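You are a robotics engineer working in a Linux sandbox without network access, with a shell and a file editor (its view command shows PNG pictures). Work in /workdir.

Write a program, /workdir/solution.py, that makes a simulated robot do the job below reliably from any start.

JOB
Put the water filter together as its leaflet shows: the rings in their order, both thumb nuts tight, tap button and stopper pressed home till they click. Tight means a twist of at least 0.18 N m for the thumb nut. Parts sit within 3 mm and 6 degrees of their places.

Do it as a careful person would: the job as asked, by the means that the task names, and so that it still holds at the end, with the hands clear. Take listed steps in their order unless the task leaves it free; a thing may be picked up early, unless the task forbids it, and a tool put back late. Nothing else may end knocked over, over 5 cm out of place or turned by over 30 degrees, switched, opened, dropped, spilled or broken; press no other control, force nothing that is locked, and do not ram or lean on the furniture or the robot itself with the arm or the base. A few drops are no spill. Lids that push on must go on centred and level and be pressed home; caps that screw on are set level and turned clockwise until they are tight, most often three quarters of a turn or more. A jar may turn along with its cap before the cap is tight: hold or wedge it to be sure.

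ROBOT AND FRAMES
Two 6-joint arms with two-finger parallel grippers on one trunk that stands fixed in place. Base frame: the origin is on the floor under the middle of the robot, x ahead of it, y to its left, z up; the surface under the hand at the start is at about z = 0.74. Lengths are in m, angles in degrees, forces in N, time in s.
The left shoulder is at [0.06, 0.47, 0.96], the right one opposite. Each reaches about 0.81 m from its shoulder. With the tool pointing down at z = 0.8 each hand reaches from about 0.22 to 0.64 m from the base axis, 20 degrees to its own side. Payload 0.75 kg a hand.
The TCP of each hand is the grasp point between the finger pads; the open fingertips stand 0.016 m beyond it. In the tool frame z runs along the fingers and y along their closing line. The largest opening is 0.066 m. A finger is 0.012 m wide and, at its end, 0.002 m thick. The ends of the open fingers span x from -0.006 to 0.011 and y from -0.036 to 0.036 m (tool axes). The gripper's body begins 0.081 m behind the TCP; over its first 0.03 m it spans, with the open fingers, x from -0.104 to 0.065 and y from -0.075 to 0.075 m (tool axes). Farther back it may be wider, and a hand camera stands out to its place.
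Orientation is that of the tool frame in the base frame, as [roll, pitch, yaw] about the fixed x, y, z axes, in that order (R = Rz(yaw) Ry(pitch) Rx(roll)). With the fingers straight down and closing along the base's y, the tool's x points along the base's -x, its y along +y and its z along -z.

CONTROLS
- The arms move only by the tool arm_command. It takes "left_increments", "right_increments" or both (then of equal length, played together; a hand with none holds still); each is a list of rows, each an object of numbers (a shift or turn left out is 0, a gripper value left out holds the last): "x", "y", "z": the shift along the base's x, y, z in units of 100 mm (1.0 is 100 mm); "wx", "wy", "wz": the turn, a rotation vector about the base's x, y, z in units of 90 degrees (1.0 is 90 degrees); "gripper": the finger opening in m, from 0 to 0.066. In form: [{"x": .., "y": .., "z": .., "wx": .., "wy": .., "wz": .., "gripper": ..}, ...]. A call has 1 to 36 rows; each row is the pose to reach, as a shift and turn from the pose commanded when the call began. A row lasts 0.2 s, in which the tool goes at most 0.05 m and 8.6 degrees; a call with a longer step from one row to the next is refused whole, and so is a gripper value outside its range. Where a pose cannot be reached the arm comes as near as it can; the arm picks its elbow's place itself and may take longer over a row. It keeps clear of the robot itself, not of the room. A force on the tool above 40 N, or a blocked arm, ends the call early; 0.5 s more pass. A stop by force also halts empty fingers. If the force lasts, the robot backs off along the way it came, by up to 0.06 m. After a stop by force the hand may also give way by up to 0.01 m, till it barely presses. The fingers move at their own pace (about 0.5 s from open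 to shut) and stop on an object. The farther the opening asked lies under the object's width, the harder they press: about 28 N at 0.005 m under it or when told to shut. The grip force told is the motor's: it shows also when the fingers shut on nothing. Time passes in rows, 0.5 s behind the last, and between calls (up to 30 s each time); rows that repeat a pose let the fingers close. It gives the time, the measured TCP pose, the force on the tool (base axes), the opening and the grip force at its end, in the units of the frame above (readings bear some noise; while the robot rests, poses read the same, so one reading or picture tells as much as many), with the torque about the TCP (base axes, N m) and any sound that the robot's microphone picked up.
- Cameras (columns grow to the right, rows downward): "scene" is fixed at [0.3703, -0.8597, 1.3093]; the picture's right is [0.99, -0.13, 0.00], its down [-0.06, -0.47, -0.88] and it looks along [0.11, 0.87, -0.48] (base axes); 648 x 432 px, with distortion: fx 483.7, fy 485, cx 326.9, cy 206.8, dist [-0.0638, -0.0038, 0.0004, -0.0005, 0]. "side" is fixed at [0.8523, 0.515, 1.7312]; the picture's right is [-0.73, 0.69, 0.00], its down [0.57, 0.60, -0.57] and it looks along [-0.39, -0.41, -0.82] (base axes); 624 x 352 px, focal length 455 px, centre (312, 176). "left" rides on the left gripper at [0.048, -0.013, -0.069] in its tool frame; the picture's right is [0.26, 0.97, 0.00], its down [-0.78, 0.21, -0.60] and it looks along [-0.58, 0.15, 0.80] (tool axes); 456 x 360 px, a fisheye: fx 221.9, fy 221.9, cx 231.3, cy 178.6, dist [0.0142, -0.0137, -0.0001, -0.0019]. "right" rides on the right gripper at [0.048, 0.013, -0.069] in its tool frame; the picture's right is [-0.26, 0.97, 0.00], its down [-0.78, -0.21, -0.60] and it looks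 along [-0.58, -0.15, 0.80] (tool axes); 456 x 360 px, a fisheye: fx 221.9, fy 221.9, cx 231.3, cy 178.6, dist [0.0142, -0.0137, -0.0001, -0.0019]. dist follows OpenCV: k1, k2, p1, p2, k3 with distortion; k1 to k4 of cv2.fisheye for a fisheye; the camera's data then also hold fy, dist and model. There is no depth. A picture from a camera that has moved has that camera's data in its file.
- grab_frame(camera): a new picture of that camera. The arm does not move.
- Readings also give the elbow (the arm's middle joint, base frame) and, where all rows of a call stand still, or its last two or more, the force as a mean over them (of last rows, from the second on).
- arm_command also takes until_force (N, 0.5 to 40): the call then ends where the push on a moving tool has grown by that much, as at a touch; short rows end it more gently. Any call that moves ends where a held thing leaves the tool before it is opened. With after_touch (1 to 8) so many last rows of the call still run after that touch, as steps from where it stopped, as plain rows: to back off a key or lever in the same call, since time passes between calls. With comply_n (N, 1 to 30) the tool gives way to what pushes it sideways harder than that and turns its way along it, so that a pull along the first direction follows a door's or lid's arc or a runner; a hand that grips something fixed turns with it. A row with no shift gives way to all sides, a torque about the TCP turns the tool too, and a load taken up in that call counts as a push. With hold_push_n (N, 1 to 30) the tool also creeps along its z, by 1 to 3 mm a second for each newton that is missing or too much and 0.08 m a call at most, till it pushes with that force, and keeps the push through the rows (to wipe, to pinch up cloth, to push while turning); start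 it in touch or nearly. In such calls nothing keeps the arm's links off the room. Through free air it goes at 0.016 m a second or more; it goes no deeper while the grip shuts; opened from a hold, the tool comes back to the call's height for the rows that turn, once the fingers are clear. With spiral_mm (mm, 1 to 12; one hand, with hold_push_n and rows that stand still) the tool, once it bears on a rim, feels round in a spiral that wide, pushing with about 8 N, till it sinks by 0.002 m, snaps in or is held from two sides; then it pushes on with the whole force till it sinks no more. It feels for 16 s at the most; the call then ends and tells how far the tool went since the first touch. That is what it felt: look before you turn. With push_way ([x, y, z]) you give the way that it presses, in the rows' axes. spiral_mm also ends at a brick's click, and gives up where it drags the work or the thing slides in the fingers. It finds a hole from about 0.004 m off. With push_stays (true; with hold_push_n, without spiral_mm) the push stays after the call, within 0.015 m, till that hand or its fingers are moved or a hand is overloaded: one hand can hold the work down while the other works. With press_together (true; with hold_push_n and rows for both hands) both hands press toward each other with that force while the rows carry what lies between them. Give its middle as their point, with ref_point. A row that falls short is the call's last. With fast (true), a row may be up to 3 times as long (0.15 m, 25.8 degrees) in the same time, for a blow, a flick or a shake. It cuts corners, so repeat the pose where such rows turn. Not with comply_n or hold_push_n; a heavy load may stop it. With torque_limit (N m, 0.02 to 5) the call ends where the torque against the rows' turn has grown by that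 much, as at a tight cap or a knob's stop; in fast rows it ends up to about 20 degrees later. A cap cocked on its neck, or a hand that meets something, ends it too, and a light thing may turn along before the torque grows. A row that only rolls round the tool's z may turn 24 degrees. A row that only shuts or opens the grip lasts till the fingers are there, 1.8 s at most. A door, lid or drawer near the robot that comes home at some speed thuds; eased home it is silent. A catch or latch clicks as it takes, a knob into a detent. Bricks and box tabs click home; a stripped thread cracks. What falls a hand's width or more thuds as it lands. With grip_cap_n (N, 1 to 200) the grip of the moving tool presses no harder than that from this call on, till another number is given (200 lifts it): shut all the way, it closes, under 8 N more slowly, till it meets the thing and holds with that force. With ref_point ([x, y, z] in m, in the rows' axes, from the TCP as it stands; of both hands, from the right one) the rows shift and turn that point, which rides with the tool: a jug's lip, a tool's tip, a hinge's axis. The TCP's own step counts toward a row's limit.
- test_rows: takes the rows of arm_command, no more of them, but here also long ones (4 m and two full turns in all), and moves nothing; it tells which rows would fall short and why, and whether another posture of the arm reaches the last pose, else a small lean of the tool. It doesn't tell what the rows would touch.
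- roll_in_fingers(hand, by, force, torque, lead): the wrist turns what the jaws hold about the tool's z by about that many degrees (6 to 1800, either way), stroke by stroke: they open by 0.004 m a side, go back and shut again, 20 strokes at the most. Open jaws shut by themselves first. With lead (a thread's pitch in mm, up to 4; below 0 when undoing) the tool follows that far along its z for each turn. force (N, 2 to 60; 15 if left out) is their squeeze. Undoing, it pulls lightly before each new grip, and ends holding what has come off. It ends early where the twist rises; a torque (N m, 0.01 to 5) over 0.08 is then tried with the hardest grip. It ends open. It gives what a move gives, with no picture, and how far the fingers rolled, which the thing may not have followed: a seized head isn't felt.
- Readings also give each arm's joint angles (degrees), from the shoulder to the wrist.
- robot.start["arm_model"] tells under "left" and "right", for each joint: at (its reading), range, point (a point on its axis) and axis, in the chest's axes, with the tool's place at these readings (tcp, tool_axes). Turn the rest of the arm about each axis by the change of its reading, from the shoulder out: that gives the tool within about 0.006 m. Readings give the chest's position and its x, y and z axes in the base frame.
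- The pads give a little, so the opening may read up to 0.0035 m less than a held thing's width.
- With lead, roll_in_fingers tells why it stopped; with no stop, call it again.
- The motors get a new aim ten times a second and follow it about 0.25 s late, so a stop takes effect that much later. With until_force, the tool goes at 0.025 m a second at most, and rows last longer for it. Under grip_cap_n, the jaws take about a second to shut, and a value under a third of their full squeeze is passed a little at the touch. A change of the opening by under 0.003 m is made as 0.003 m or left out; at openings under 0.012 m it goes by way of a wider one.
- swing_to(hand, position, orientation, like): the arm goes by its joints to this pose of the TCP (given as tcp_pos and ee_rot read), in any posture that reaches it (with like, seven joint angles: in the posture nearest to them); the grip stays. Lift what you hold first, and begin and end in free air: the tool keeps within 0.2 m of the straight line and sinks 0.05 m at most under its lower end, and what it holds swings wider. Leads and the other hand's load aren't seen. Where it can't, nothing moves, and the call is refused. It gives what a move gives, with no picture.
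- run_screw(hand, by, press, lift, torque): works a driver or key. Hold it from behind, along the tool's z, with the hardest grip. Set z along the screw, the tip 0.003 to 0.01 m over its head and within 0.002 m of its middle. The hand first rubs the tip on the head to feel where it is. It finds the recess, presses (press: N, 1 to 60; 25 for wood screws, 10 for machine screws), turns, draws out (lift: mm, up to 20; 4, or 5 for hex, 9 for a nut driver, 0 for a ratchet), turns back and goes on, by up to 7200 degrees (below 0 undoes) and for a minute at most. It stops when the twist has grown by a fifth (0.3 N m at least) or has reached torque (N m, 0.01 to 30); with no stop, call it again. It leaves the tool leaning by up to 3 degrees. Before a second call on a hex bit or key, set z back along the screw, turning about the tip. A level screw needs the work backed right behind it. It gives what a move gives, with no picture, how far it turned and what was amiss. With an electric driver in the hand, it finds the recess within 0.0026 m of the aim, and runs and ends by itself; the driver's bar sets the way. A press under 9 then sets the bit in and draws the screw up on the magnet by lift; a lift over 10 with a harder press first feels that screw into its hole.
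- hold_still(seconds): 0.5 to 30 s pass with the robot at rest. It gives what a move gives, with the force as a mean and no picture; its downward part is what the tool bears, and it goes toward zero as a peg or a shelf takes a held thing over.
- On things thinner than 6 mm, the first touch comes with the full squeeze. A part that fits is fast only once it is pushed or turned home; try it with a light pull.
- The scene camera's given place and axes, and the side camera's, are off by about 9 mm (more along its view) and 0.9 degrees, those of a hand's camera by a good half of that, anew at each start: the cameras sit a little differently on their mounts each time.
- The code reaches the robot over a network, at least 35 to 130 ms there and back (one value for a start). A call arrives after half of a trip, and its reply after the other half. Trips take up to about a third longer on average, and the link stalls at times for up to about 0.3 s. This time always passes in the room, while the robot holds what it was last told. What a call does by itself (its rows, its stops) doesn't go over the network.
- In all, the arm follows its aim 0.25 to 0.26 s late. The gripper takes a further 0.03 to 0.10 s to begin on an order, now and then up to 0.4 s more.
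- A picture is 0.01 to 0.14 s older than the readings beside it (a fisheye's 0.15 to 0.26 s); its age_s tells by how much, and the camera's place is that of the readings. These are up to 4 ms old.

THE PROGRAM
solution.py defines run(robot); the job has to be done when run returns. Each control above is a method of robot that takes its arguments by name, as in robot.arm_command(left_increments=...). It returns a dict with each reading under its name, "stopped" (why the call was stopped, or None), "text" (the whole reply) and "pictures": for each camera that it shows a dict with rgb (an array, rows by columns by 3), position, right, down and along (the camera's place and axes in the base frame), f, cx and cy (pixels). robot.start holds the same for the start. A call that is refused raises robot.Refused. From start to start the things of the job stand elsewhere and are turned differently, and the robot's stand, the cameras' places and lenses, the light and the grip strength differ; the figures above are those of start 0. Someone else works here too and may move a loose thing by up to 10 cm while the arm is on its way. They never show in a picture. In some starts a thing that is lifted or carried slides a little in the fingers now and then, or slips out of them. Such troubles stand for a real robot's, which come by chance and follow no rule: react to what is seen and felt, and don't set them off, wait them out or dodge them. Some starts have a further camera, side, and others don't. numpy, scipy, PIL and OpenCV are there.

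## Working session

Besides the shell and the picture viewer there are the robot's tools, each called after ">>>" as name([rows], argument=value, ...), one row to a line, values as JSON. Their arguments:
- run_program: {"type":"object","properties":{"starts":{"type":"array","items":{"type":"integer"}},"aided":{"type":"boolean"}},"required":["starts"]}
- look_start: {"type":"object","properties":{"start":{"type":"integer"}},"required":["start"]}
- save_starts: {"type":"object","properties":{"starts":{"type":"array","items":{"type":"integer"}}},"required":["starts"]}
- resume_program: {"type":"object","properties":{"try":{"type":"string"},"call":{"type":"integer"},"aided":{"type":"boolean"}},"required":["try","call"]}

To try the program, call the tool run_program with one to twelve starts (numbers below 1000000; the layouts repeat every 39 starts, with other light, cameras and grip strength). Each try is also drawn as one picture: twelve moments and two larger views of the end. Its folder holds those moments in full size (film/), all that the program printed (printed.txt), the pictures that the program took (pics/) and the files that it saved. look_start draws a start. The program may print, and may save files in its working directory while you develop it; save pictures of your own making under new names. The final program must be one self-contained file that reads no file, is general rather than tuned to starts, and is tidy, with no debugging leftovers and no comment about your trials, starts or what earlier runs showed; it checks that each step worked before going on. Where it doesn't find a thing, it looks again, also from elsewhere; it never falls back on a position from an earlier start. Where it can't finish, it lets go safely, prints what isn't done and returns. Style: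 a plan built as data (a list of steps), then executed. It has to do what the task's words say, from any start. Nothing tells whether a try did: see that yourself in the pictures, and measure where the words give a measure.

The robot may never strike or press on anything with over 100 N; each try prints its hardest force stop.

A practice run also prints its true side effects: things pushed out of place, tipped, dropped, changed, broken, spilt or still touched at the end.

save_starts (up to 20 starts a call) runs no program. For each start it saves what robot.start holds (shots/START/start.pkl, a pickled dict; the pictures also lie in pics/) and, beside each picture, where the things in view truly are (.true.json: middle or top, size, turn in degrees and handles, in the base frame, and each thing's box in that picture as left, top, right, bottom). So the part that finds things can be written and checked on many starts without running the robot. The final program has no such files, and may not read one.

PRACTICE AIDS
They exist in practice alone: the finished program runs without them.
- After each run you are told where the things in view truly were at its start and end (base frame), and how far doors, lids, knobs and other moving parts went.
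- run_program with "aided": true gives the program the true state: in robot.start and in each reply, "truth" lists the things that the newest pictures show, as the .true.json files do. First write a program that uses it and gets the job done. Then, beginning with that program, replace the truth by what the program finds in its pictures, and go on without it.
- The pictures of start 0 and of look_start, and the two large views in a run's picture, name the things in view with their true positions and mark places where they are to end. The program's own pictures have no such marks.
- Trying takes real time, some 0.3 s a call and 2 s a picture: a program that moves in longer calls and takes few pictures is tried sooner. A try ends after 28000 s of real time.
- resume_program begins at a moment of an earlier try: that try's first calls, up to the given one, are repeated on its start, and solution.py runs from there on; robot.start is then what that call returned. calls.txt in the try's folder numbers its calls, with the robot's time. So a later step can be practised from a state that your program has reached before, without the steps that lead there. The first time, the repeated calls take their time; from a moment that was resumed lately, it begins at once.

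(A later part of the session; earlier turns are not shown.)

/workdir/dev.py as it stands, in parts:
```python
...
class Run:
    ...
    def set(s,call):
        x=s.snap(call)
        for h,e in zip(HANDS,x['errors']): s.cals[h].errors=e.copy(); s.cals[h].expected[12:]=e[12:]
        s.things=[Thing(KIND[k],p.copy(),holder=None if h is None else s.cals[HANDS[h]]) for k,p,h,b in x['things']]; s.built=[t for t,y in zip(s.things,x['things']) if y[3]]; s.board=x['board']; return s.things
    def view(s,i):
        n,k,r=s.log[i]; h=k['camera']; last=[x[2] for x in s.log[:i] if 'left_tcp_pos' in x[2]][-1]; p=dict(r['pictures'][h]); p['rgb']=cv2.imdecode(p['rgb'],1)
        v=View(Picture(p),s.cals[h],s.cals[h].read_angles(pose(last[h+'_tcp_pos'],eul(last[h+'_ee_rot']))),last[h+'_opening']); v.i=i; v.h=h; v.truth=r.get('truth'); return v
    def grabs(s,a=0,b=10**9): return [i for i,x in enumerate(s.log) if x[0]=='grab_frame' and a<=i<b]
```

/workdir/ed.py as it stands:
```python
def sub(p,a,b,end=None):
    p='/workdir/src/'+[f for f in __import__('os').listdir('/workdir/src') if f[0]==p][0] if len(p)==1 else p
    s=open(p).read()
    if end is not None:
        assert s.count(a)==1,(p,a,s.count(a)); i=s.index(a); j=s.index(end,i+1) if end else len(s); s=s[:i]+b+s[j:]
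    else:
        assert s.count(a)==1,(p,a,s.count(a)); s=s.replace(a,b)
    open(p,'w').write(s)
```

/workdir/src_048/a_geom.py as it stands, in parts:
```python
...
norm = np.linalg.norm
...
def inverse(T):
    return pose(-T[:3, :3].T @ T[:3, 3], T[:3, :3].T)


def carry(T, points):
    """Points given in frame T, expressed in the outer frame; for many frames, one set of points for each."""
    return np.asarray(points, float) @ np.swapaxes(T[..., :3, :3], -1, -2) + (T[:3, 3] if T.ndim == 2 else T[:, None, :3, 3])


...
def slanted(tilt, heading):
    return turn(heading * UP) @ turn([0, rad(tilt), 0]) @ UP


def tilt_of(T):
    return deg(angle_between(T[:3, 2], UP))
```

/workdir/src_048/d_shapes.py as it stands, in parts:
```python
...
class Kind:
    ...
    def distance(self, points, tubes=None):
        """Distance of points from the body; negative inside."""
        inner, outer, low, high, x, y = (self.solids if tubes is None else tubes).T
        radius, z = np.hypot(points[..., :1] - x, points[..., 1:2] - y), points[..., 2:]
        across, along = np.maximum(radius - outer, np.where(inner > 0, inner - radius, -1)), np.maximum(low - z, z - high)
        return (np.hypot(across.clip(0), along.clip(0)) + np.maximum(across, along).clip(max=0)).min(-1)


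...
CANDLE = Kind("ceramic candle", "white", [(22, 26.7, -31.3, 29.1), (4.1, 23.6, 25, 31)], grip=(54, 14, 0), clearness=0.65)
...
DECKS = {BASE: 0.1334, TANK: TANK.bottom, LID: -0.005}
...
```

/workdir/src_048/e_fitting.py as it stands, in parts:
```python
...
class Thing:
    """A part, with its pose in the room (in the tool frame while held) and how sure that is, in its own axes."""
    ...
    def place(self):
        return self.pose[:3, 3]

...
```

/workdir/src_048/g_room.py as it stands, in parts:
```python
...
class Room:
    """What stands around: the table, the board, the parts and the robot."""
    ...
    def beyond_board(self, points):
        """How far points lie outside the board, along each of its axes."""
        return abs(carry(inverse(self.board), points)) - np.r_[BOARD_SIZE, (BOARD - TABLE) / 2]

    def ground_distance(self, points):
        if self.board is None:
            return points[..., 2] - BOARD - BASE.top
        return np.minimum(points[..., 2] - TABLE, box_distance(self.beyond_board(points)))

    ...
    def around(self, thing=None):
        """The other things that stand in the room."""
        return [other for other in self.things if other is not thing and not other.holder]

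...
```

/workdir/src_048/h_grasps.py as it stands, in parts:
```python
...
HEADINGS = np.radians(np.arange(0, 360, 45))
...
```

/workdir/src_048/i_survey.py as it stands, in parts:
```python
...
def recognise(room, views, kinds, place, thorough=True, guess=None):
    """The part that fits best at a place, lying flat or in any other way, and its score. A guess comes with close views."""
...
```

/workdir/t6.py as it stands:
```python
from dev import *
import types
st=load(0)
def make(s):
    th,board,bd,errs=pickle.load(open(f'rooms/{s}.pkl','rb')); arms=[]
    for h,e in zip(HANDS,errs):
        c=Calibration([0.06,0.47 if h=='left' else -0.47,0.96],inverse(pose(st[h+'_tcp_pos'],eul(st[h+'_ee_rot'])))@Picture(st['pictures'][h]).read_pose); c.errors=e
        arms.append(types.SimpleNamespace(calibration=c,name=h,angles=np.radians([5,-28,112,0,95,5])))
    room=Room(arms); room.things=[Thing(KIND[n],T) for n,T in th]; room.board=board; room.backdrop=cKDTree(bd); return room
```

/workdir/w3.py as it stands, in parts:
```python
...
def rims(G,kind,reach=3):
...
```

View /workdir/v/a.png

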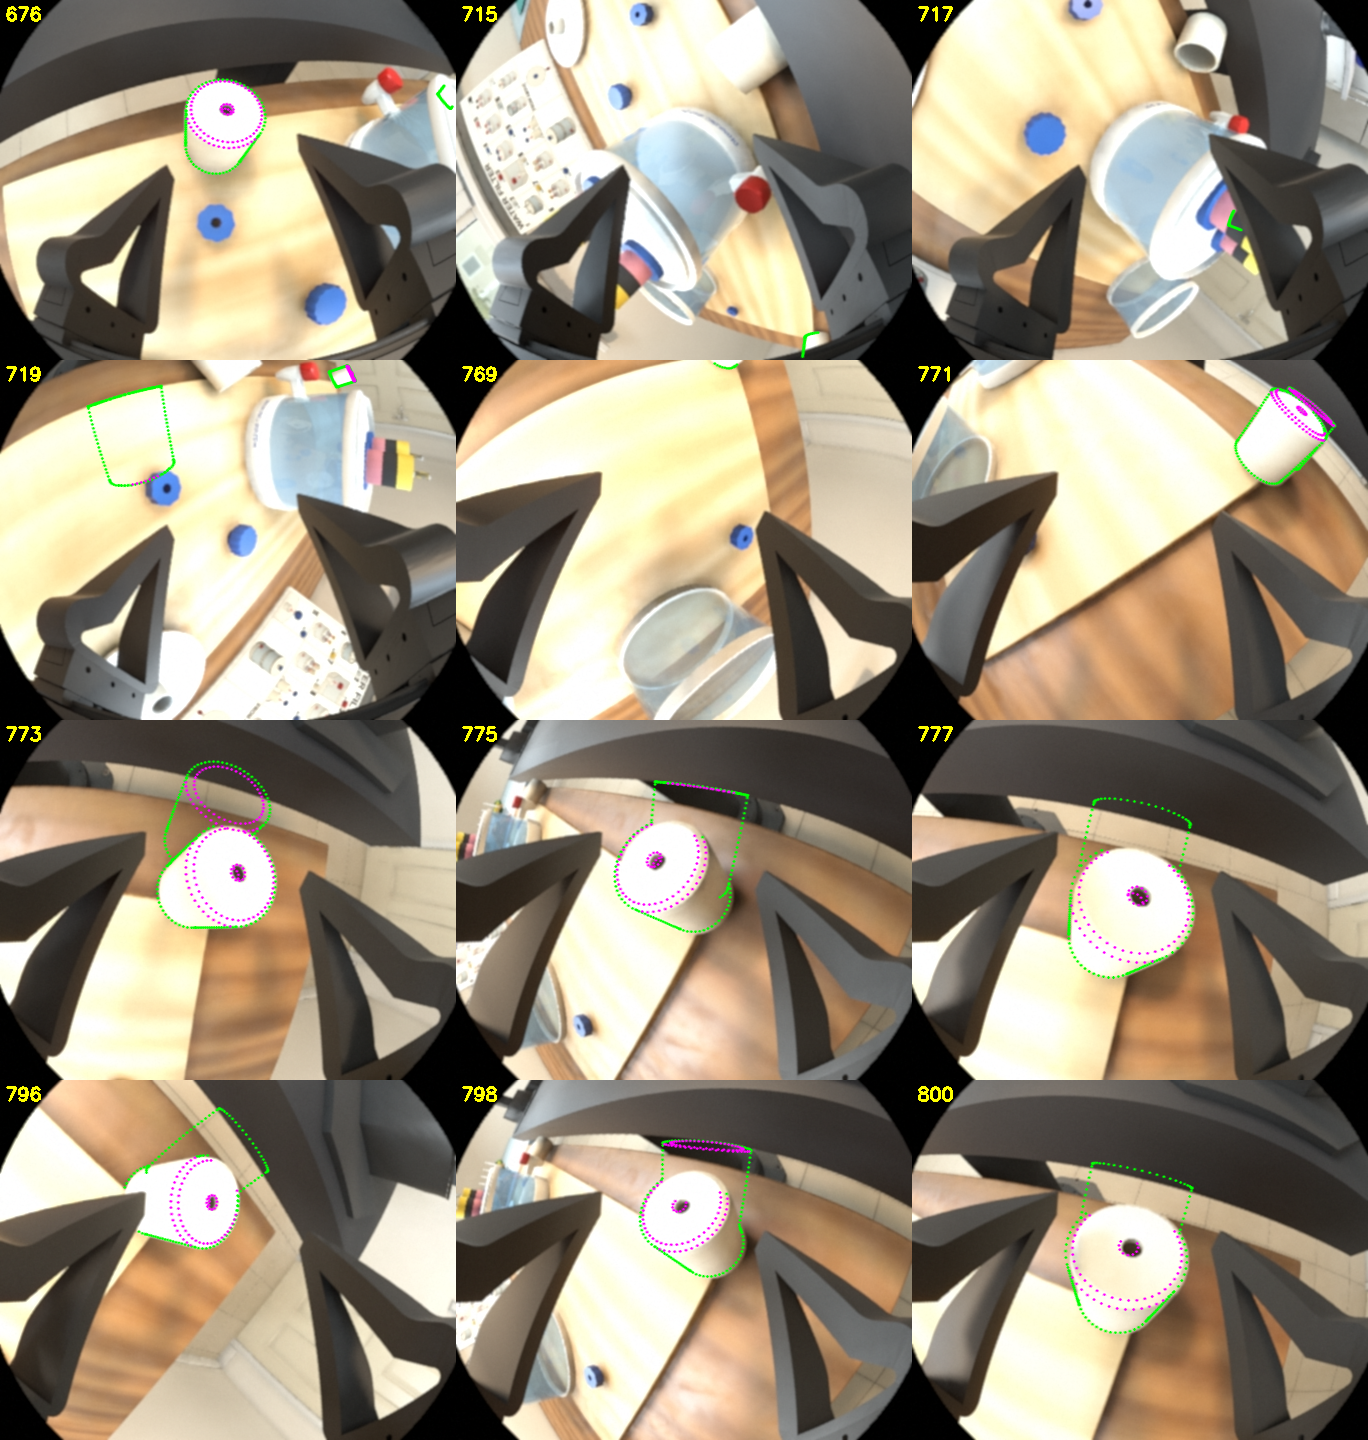

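```bash
cd /workdir && python - <<'E'
from ed import sub
sub('g','''        """From 0 up, how unlikely a thing's pose is:''','''        """From 0 up, how unlikely a thing's pose is: floating over what bears it, sunk in that, toppling, or inside another."""
        points, tilt = carry(thing.pose, thing.kind.rims[:, :3]), tilt_of(thing.pose)
        gap, taken = 1.0, False
        for other in self.around(thing):
            kind, local = other.kind, carry(inverse(other.pose), points)
            gap = min(gap, kind.distance(local).min())
            taken |= norm(other.place - thing.place) < 0.008 and abs(kind.radius - thing.kind.radius) < 0.004
            taken |= kind not in DECKS and kind.distance(local, kind.tubes * [0, 1, 1, 1, 1, 1]).min() < -0.006
        propped = gap < 0.005 or abs(self.beyond_board(thing.place)[:2].max()) < thing.kind.extent
        toppling = not propped and (3 < tilt < 50 or 128 < tilt < 177)
        return 15 * max(abs(min(gap, self.ground_distance(points).min())) - 0.002, 0.0) + 0.25 * toppling + taken

''','    def strain')
E
cat > t13.py <<'E'
from dev import *
import types
R=Run(sys.argv[1]); S=[s for s in R.snaps if s['name']=='inspect' and s['thing'][0][0]=='ceramic candle']
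for s in S:
    R.snaps_=R.snaps; T=R.set(s['call']); room=Room([types.SimpleNamespace(calibration=c) for c in R.cals.values()]); room.board=R.board
    g=Thing(CANDLE,s['thing'][0][1]); room.things=[t for t in T if norm(t.place-g.place)>1e-6]; V=[R.view(i) for i in R.grabs(s['call'])[:2]]
    t0=time.time(); a=recognise(room,V,[CANDLE],g.place,guess=g); o=f"{s['call']} {g.place[:2].round(3)*1e3} {a[0]:.2f} {(a[1].place*1e3).round()} t{tilt_of(a[1].pose):.0f} {time.time()-t0:.0f}s"
    if a[0]<0.5:
        r=[recognise(room,V,[CANDLE],g.place+0.016*slanted(90,h),guess=g) for h in HEADINGS[::2]]; b=max(r,key=lambda x:x[0])
        o+=f" | {[round(float(x[0]),2) for x in r]} {(b[1].place*1e3).round()} t{tilt_of(b[1].pose):.0f}"
    print(o,flush=True)
E
OMP_NUM_THREADS=1 timeout 560 python t13.py runs/048_start286
```

```text
674 [ 246. -212.] 0.58 [ 246. -212.  783.] t0 1s
720 [ 260. -245.] 0.42 [ 263. -244.  789.] t128 1s | [0.22, 0.22, 0.42, 0.4] [ 247. -248.  789.] t75
732 [ 199. -383.] 0.48 [ 194. -386.  788.] t75 1s | [0.38, 0.47, 0.41, 0.23] [ 197. -366.  783.] t102
738 [ 364. -135.] 0.11 [ 362. -137.  797.] t21 1s | [0.13, 0.05, 0.09, 0.21] [ 369. -155.  790.] t140
743 [ 209. -431.] 0.45 [ 215. -427.  779.] t120 1s | [0.55, 0.47, 0.16, 0.41] [ 224. -431.  782.] t102
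747 [ 230. -122.] 0.32 [ 224. -132.  781.] t126 1s | [0.2, 0.18, 0.77, 0.18] [ 210. -126.  774.] t108
772 [203. 417.] 0.23 [206. 412. 770.] t87 1s | [0.3, 0.09, 0.13, 0.25] [219. 420. 760.] t88
794 [215. 417.] 0.12 [221. 415. 762.] t80 1s | [0.2, 0.12, 0.27, 0.13] [204. 420. 765.] t91
989 [385. 186.] 0.31 [381. 182. 783.] t0 1s | [0.17, 0.32, 0.33, 0.32] [374. 183. 783.] t0
1000 [201. 131.] 0.33 [195. 129. 783.] t115 1s | [0.43, 0.31, 0.09, 0.35] [215. 131. 762.] t89
1010 [377. 180.] 0.58 [378. 180. 783.] t180 1s
1040 [367. 314.] 0.95 [372. 314. 779.] t91 1s
1129 [244. 418.] 0.27 [236. 408. 767.] t120 1s | [0.1, 0.31, 0.46, 0.34] [231. 421. 782.] t90
1140 [220. 183.] 0.40 [223. 184. 776.] t133 1s | [0.17, 0.34, 0.48, 0.35] [198. 184. 779.] t119
1144 [270. 195.] 0.40 [275. 206. 792.] t133 1s | [0.14, 0.41, 0.19, 0.4] [276. 220. 792.] t133
1148 [423. 397.] 0.34 [421. 396. 772.] t74 1s | [0.38, 0.24, 0.36, 0.2] [441. 397. 780.] t74
1152 [388. 205.] 0.01 [389. 202. 783.] t180 1s | [0.19, 0.03, 0.0, 0.02] [402. 208. 793.] t125
1175 [ 223. -484.] 0.20 [ 228. -490.  762.] t89 1s | [0.35, 0.26, 0.16, 0.18] [ 243. -475.  774.] t79
1185 [ 419. -607.] 0.35 [ 420. -615.  773.] t72 1s | [0.24, 0.36, 0.32, 0.41] [ 415. -621.  776.] t73
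1189 [ 385. -291.] 0.14 [ 386. -290.  774.] t126 1s | [0.14, 0.19, 0.16, 0.14] [ 383. -271.  794.] t127
1193 [ 239. -343.] 0.25 [ 244. -337.  797.] t81 1s | [0.2, 0.25, 0.35, 0.33] [ 217. -339.  760.] t92
1197 [ 244. -397.] 0.36 [ 244. -390.  790.] t83 1s | [0.39, 0.43, 0.38, 0.35] [ 240. -382.  793.] t124
1219 [438. 398.] 0.38 [431. 395. 772.] t75 1s | [0.38, 0.38, 0.38, 0.38] [431. 395. 772.] t75
1224 [ 380. -299.] 0.19 [ 382. -286.  787.] t122 1s | [0.09, 0.19, 0.14, 0.09] [ 382. -286.  787.] t122
1229 [ 242. -400.] 0.42 [ 244. -394.  785.] t82 1s | [0.33, 0.49, 0.42, 0.42] [ 239. -384.  790.] t124
1233 [412. 360.] 0.38 [410. 364. 790.] t120 1s | [0.4, 0.33, 0.31, 0.11] [428. 360. 796.] t120
1287 [ 212. -124.] 0.88 [ 211. -124.  774.] t109 1s
1321 [ 328. -361.] 0.75 [ 332. -361.  780.] t92 1s
```

```bash
cd /workdir; cat dry_a.out | tail -20; grep -c . dry_a.out; grep FAIL dry_a.out; pgrep -fa dry.py; wc -l src/*.py
```

```text
0 L31 base[ 0.55 -0.02]-88 OK D Sfill Stap  Scera st96 st128 Suppe 75s
2 L31 base[ 0.55 -0.02]-177 OK st112 st100 41s
2
   112 src/a_geom.py
    91 src/b_kinematics.py
   136 src/c_camera.py
   101 src/d_shapes.py
   215 src/e_fitting.py
   186 src/f_arm.py
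   159 src/g_room.py
   206 src/h_grasps.py
   275 src/i_survey.py
    47 src/j_plan.py
   198 src/k_looking.py
   446 src/l_handling.py
  2172 total
```

```bash
cd /workdir; cat src/a_geom.py src/b_kinematics.py src/c_camera.py
```

```text
import math
from collections import Counter
from dataclasses import dataclass, field, replace
from itertools import product

import cv2
import numpy as np
from scipy.linalg import block_diag
from scipy.ndimage import map_coordinates, maximum_filter
from scipy.optimize import minimize
from scipy.signal import fftconvolve
from scipy.sparse.csgraph import dijkstra
from scipy.spatial import ConvexHull, cKDTree
from scipy.spatial.transform import Rotation

# ---------------------------------------------------------------- geometry

UP = np.array([0.0, 0.0, 1.0])
CORNERS = 0.012 * np.array([[1, 0, 0], [-1, 0, 0], [0, 1, 0], [0, -1, 0]])
HANDS = ("left", "right")
rad, deg = math.radians, math.degrees
norm = np.linalg.norm


def unit(v):
    return np.asarray(v, float) / max(norm(v), 1e-12)


def turn(vector):
    """Rotation matrix of a rotation vector."""
    return cv2.Rodrigues(np.asarray(vector, float))[0]


def turn_vector(matrix):
    return Rotation.from_matrix(matrix).as_rotvec()


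def turn_onto(a, b):
    """The smallest rotation that takes direction a to direction b."""
    axis = np.cross(a, b)
    if norm(axis) < 1e-9:
        axis = np.cross(a, [1.0, 0.0, 0.0] if abs(a[0]) < 0.9 else [0.0, 1.0, 0.0])
    return turn(unit(axis) * angle_between(a, b))


def angle_between(a, b):
    return math.atan2(norm(np.cross(a, b)), float(np.dot(a, b)))


def skew(v):
    return np.array([[0.0, -v[2], v[1]], [v[2], 0.0, -v[0]], [-v[1], v[0], 0.0]])


def pose(position=(0.0, 0.0, 0.0), rotation=None):
    T = np.eye(4)
    T[:3, 3] = position
    if rotation is not None:
        T[:3, :3] = rotation
    return T


def inverse(T):
    return pose(-T[:3, :3].T @ T[:3, 3], T[:3, :3].T)


def carry(T, points):
    """Points given in frame T, expressed in the outer frame; for many frames, one set of points for each."""
    return np.asarray(points, float) @ np.swapaxes(T[..., :3, :3], -1, -2) + (T[:3, 3] if T.ndim == 2 else T[:, None, :3, 3])


def shifted(T, shift):
    T = T.copy()
    T[..., :3, 3] += shift
    return T


def spun(angle):
    return pose(rotation=turn(angle * UP))


def nudged(T, step):
    """T moved by a small shift and turn, both given in its own axes."""
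    return T @ pose(step[:3], turn(step[3:]))


def difference(A, B):
    """The step, in the axes of A, that takes A to B."""
    D = inverse(A) @ B
    return np.r_[D[:3, 3], turn_vector(D[:3, :3])]


def adjoint(T):
    """Maps a step in the axes of T to the same motion as a step in the outer frame."""
    A = np.zeros((6, 6))
    A[:3, :3] = A[3:, 3:] = T[:3, :3]
    A[:3, 3:] = skew(T[:3, 3]) @ T[:3, :3]
    return A


def turned_about(T, point, vector):
    R = turn(vector)
    return pose(point + R @ (T[:3, 3] - point), R @ T[:3, :3])


def slanted(tilt, heading):
    return turn(heading * UP) @ turn([0, rad(tilt), 0]) @ UP


def tilt_of(T):
    return deg(angle_between(T[:3, 2], UP))


# ---------------------------------------------------------------- arm kinematics

UPPER_ARM = np.array([0.0596, 0.0, 0.3])
FOREARM, WRIST_TO_TCP = 0.3, 0.1997
LINKS = np.array([[0, 0, 0], [0, 0, 0], UPPER_ARM, [0, 0, 0], [0, 0, FOREARM], [0, 0, 0]], float)
JOINT_AXES = (2, 1, 1, 2, 1, 2)
LEEWAY = rad(7)


def joint_frames(angles):
    """The frames after each joint and that of the tool, from the shoulder; for one posture or many."""
    angles = np.asarray(angles, float)
    frames, T = [], np.eye(4)
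    for joint, axis in enumerate(JOINT_AXES):
        a, b = (axis + 1) % 3, (axis + 2) % 3
        step = np.tile(pose(LINKS[joint]), angles.shape[:-1] + (1, 1))
        step[..., a, a] = step[..., b, b] = np.cos(angles[..., joint])
        step[..., b, a] = np.sin(angles[..., joint])
        step[..., a, b] = -step[..., b, a]
        T = T @ step
        frames.append(T)
    return frames + [T @ pose(WRIST_TO_TCP * UP)]


def jacobian(angles):
    """Shift and turn of the tool, in the shoulder's axes, for each joint's turn."""
    *frames, tool = joint_frames(angles)
    axes = np.array([T[:3, axis] for T, axis in zip(frames, JOINT_AXES)])
    origins = np.array([T[:3, 3] for T in frames])
    return np.hstack([np.cross(axes, tool[:3, 3] - origins), axes]).T


def joint_angles(T):
    """The posture (elbow up, wrist bent forward) for tool poses from the shoulder; NaN beyond reach."""
    wrist = T[..., :3, 3] - WRIST_TO_TCP * T[..., :3, 2]
    upper, crank = norm(UPPER_ARM), math.atan2(UPPER_ARM[0], UPPER_ARM[2])
    bend = ((wrist ** 2).sum(-1) - upper ** 2 - FOREARM ** 2) / (2 * upper * FOREARM)
    bend = np.arccos(np.where(abs(bend) < 1.01, bend.clip(-1, 1), np.nan))
    lean = (np.arctan2(np.hypot(wrist[..., 0], wrist[..., 1]), wrist[..., 2])
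            - np.arctan2(FOREARM * np.sin(bend), upper + FOREARM * np.cos(bend)))
    arm = [np.arctan2(wrist[..., 1], wrist[..., 0]), lean - crank, bend + crank]
    forearm = joint_frames(np.stack(arm + [np.zeros_like(bend)] * 3, -1))[2]
    M = np.swapaxes(forearm[..., :3, :3], -1, -2) @ T[..., :3, :3]
    return np.stack(arm + [np.arctan2(M[..., 1, 2], M[..., 0, 2]), np.arccos(np.clip(M[..., 2, 2], -1, 1)),
                           np.arctan2(M[..., 2, 1], -M[..., 2, 0])], -1)


def comfort(angles):
    """How far postures stay from the joints' ends, a stretched elbow and a straight wrist; below 0 they are barred."""
    low, high = np.radians([[-120, -95, 21, -150, 14, -168], [120, 69.5, 168, 150, 122, 168]])
    return np.nan_to_num(np.minimum(angles - low, high - angles).min(-1), nan=-1.0)


class Calibration:
    """How an arm truly stands for its readings: joint offsets, then shoulder and camera mount errors."""

    def __init__(self, shoulder, mount):
        self.shoulder, self.read_mount = pose(shoulder), mount
        self.errors, self.expected = np.zeros(18), np.zeros(18)
        self.spread = np.repeat([0.015, 0.05, 0.003, 0.007, 4e-4, 0.002], 3)

    def root(self):
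        return nudged(self.shoulder, self.errors[6:12])

    def mount(self):
        return nudged(self.read_mount, self.errors[12:])

    def frames(self, angles):
        root = self.root()
        return [root @ T for T in joint_frames(angles + self.errors[:6])]

    def tool(self, angles):
        return self.frames(angles)[-1]

    def angles(self, tool):
        return joint_angles(inverse(self.root()) @ tool) - self.errors[:6]

    def read_tool(self, angles):
        return self.shoulder @ joint_frames(angles)[-1]

    def read_angles(self, tool):
        return joint_angles(inverse(self.shoulder) @ tool)

    def camera_slopes(self, angles):
        """Derivative of the camera's pose, as a step in its own axes, by the errors."""
        true = angles + self.errors[:6]
        tool, mount = joint_frames(true)[-1], self.mount()
        joints = adjoint(inverse(mount)) @ np.kron(np.eye(2), tool[:3, :3].T) @ jacobian(true)
        return np.hstack([joints, adjoint(inverse(tool @ mount)), np.eye(6)])


# ---------------------------------------------------------------- cameras

PINCH = np.array([0.003, 0.0, 0.011])
# A finger in the tool frame, y counted outward from its pad: three outline edges, and two convex blocks.
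FINGER_EDGES = 1e-3 * np.array([[[8.3, 2.9, 13.5], [13.8, 15.0, -14.6]],
                                [[5.3, 0.1, 15.9], [-0.1, 0.0, 15.6]],
                                [[-2.7, 0.2, 13.3], [-23.2, 6.1, -42.2]]])
FINGER_BLOCKS = [1e-3 * np.array(corners) for corners in (
    [[7.4, 0, 16], [-1.9, 0, 15.6], [7.8, 1.9, 16], [-1.9, 1.9, 15.6], [-28.2, 7.6, -57], [-28.2, 27, -42],
     [19.7, 27, -42], [21.5, 8, -57], [-28.2, 8, -80], [-28.2, 27, -80], [21, 27, -80], [21, 8, -80]],
    [[x, y, z] for y in (6, 27) for x, z in ((15, -38), (25, -45), (29, -52), (28, -60), (21, -68), (10, -60))])]
FINGER_PLANES = [np.unique(ConvexHull(corners).equations.round(6), axis=0) for corners in FINGER_BLOCKS]

COLOURS = {
    "blue": lambda r, g, b: ((b - r) / b - 0.05) / 0.2,
    "red": lambda r, g, b: np.minimum(((r - g) / r - 0.04 - 0.0022 * (245 - r).clip(0, 100)) / 0.1, ((b - g) / r + 0.12) / 0.08),
    "yellow": lambda r, g, b: ((g - b - 1.2 * (r - g).clip(0)) / g - 0.15) / 0.15,
    "black": lambda r, g, b: np.minimum((165 - r) / 50, (0.37 - abs(r - b) / r) / 0.1),
    "white": lambda r, g, b: np.minimum((b - 80) / 40, (0.3 - abs(r - b) / r) / 0.15),
}
TINTS = ("blue", "red", "yellow", "black")


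class Picture:
    """One picture with its lens. Points are in the camera's own frame."""

    def __init__(self, data):
        self.rgb = np.asarray(data["rgb"], np.uint8)
        self.height, self.width = self.rgb.shape[:2]
        self.focal = np.array([data["f"], data.get("fy", data["f"])], float)
        self.centre = np.array([data["cx"], data["cy"]], float)
        self.fisheye = data.get("model") == "fisheye"
        self.dist = np.asarray(data.get("dist", np.zeros(5)), float)
        axes = np.column_stack([data["right"], data["down"], data["along"]])
        self.read_pose = pose(data["position"], Rotation.from_matrix(axes).as_matrix())
        self.smooth = cv2.GaussianBlur(self.rgb.astype(np.float32), (0, 0), 0.7)
        self.likenesses = {}

    def project(self, P):
        P = np.asarray(P, float)
        k = self.dist
        if self.fisheye:
            r = np.hypot(P[..., 0], P[..., 1]) + 1e-12
            a = np.minimum(np.arctan2(r, P[..., 2]), 1.35)
            s = a * a
            xy = P[..., :2] * (a * (1 + s * (k[0] + s * (k[1] + s * (k[2] + s * k[3])))) / r)[..., None]
        else:
            x, y = np.moveaxis(np.clip(P[..., :2] / np.maximum(P[..., 2:], 1e-6), -1.1, 1.1), -1, 0)
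            s = x * x + y * y
            gain = 1 + s * (k[0] + s * (k[1] + s * k[4]))
            xy = np.stack([x * gain + 2 * k[2] * x * y + k[3] * (s + 2 * x * x),
                           y * gain + k[2] * (s + 2 * y * y) + 2 * k[3] * x * y], -1)
        return xy * self.focal + self.centre

    def rays(self, pixels):
        pixels = np.asarray(pixels, float).reshape(-1, 1, 2)
        K = np.array([[self.focal[0], 0, self.centre[0]], [0, self.focal[1], self.centre[1]], [0, 0, 1]])
        undistort = cv2.fisheye.undistortPoints if self.fisheye else cv2.undistortPoints
        xy = undistort(pixels, K, self.dist).reshape(-1, 2)
        rays = np.column_stack([xy, np.ones(len(xy))])
        return rays / norm(rays, axis=1, keepdims=True)

    def slopes(self, P):
        """Derivative of the pixel by the point, as an array [point, pixel axis, space axis]."""
        steps = 1e-5 * np.eye(3)[:, None]
        return np.moveaxis(self.project(P + steps) - self.project(P), 0, -1) / 1e-5

    def contains(self, pixels, margin=3):
        inside = np.all((pixels > margin) & (pixels < [self.width - margin, self.height - margin]), axis=-1)
        return inside & ((not self.fisheye) | (norm(pixels - self.centre, axis=-1) < 1.06 * self.focal[0] - margin))

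    def sample(self, pixels, image=None):
        image = self.smooth if image is None else image
        return cv2.remap(image, pixels.astype(np.float32), None, cv2.INTER_LINEAR, borderMode=cv2.BORDER_REPLICATE)

    def likeness(self, colour):
        """For each pixel, from 0 to 1, how much it looks like a part of this colour."""
        if colour not in self.likenesses:
            self.likenesses[colour] = COLOURS[colour](*np.moveaxis(self.smooth + 8, -1, 0)).clip(0, 1).astype(np.float32)
        return self.likenesses[colour]


def behind_fingers(eye, points, opening, margin=0.001):
    """Which points (tool frame) a finger hides from the eye."""
    hidden = np.zeros(len(points), bool)
    for side in (1, -1):
        start, end = (p * [1, side, 1] - [0, opening / 2, 0] for p in (eye, points))
        for planes in FINGER_PLANES:
            outside = planes[:, :3] @ start + planes[:, 3] - margin
            rate = (end - start) @ planes[:, :3].T + 1e-12
            crossing = -outside / rate
            enter = np.where(rate < 0, crossing, 0).max(1)
            hidden |= enter < np.where(rate > 0, crossing, 1).min(1).clip(max=1)
    return hidden


def finger_outline(picture, mount, opening):
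    """Points along the fingers' outline in the tool frame, and the outward normals of their pixels."""
    points, normals = [], []
    for side in (1, -1):
        for (start, end), count, sense in zip(FINGER_EDGES, (14, 7, 21), (1, -1, -1)):
            line = (np.linspace(start, end, count) + [0, opening / 2, 0]) * [1, side, 1]
            tangent = np.gradient(picture.project(carry(inverse(mount), line)), axis=0)
            points.append(line)
            normals.append(tangent[:, ::-1] * [1, -1] * side * sense / norm(tangent, axis=1, keepdims=True))
    return np.vstack(points), np.vstack(normals)


def mount_from_fingers(pictures, mount, opening):
    """The camera's true pose in the tool frame, from the dark outline of the fingers in its pictures."""
    picture, given = pictures[0], mount
    shade = np.mean([np.log(each.smooth[..., 0] + 15) for each in pictures], axis=0)
    points, normals = finger_outline(picture, mount, opening)
    across = normals * picture.focal / norm(points - mount[:3, 3], axis=1, keepdims=True)
    for step, count in ((0.002, 9), (0.001, 5), (0.0005, 4)):
        shifts = step * (np.indices((2 * count + 1,) * 3).reshape(3, -1).T - count)
        pixels = picture.project((points - mount[:3, 3] - shifts[:, None]) @ mount[:3, :3])
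        rise = picture.sample(pixels + step * across, shade) - picture.sample(pixels - step * across, shade)
        near_tips = rise.clip(0, 0.7).reshape(len(shifts), 2, 6, 7)[:, :, :4].mean(3)
        mount = shifted(mount, shifts[np.log(near_tips + 0.03).sum((1, 2)).argmax()])
    shade = np.mean([each.smooth[..., 0] for each in pictures], axis=0)
    along = np.arange(-2.5, 2.6, 0.25)
    stiffness = np.diag([0.0] * 3 + [0.007 ** -2] * 3)
    for _ in range(5):
        P = carry(inverse(mount), points)
        rise = np.diff(picture.sample(picture.project(P)[:, None] + normals[:, None] * along[:, None], shade)).clip(0)
        peak = (rise - 0.6 * rise.max(1, keepdims=True)).clip(0) + 1e-9
        offset = peak @ (along[1:] - 0.125) / peak.sum(1)
        weight = (rise.max(1) / 3).clip(0, 1) / (1 + (offset / 0.7) ** 2)
        push = np.einsum("ni,nij->nj", normals, picture.slopes(P))
        J = -np.hstack([push, np.cross(P, push)])
        mount = nudged(mount, np.linalg.solve((J.T * weight) @ J + stiffness,
                                              J.T @ (weight * offset) + stiffness @ difference(mount, given)))
    return mount
```

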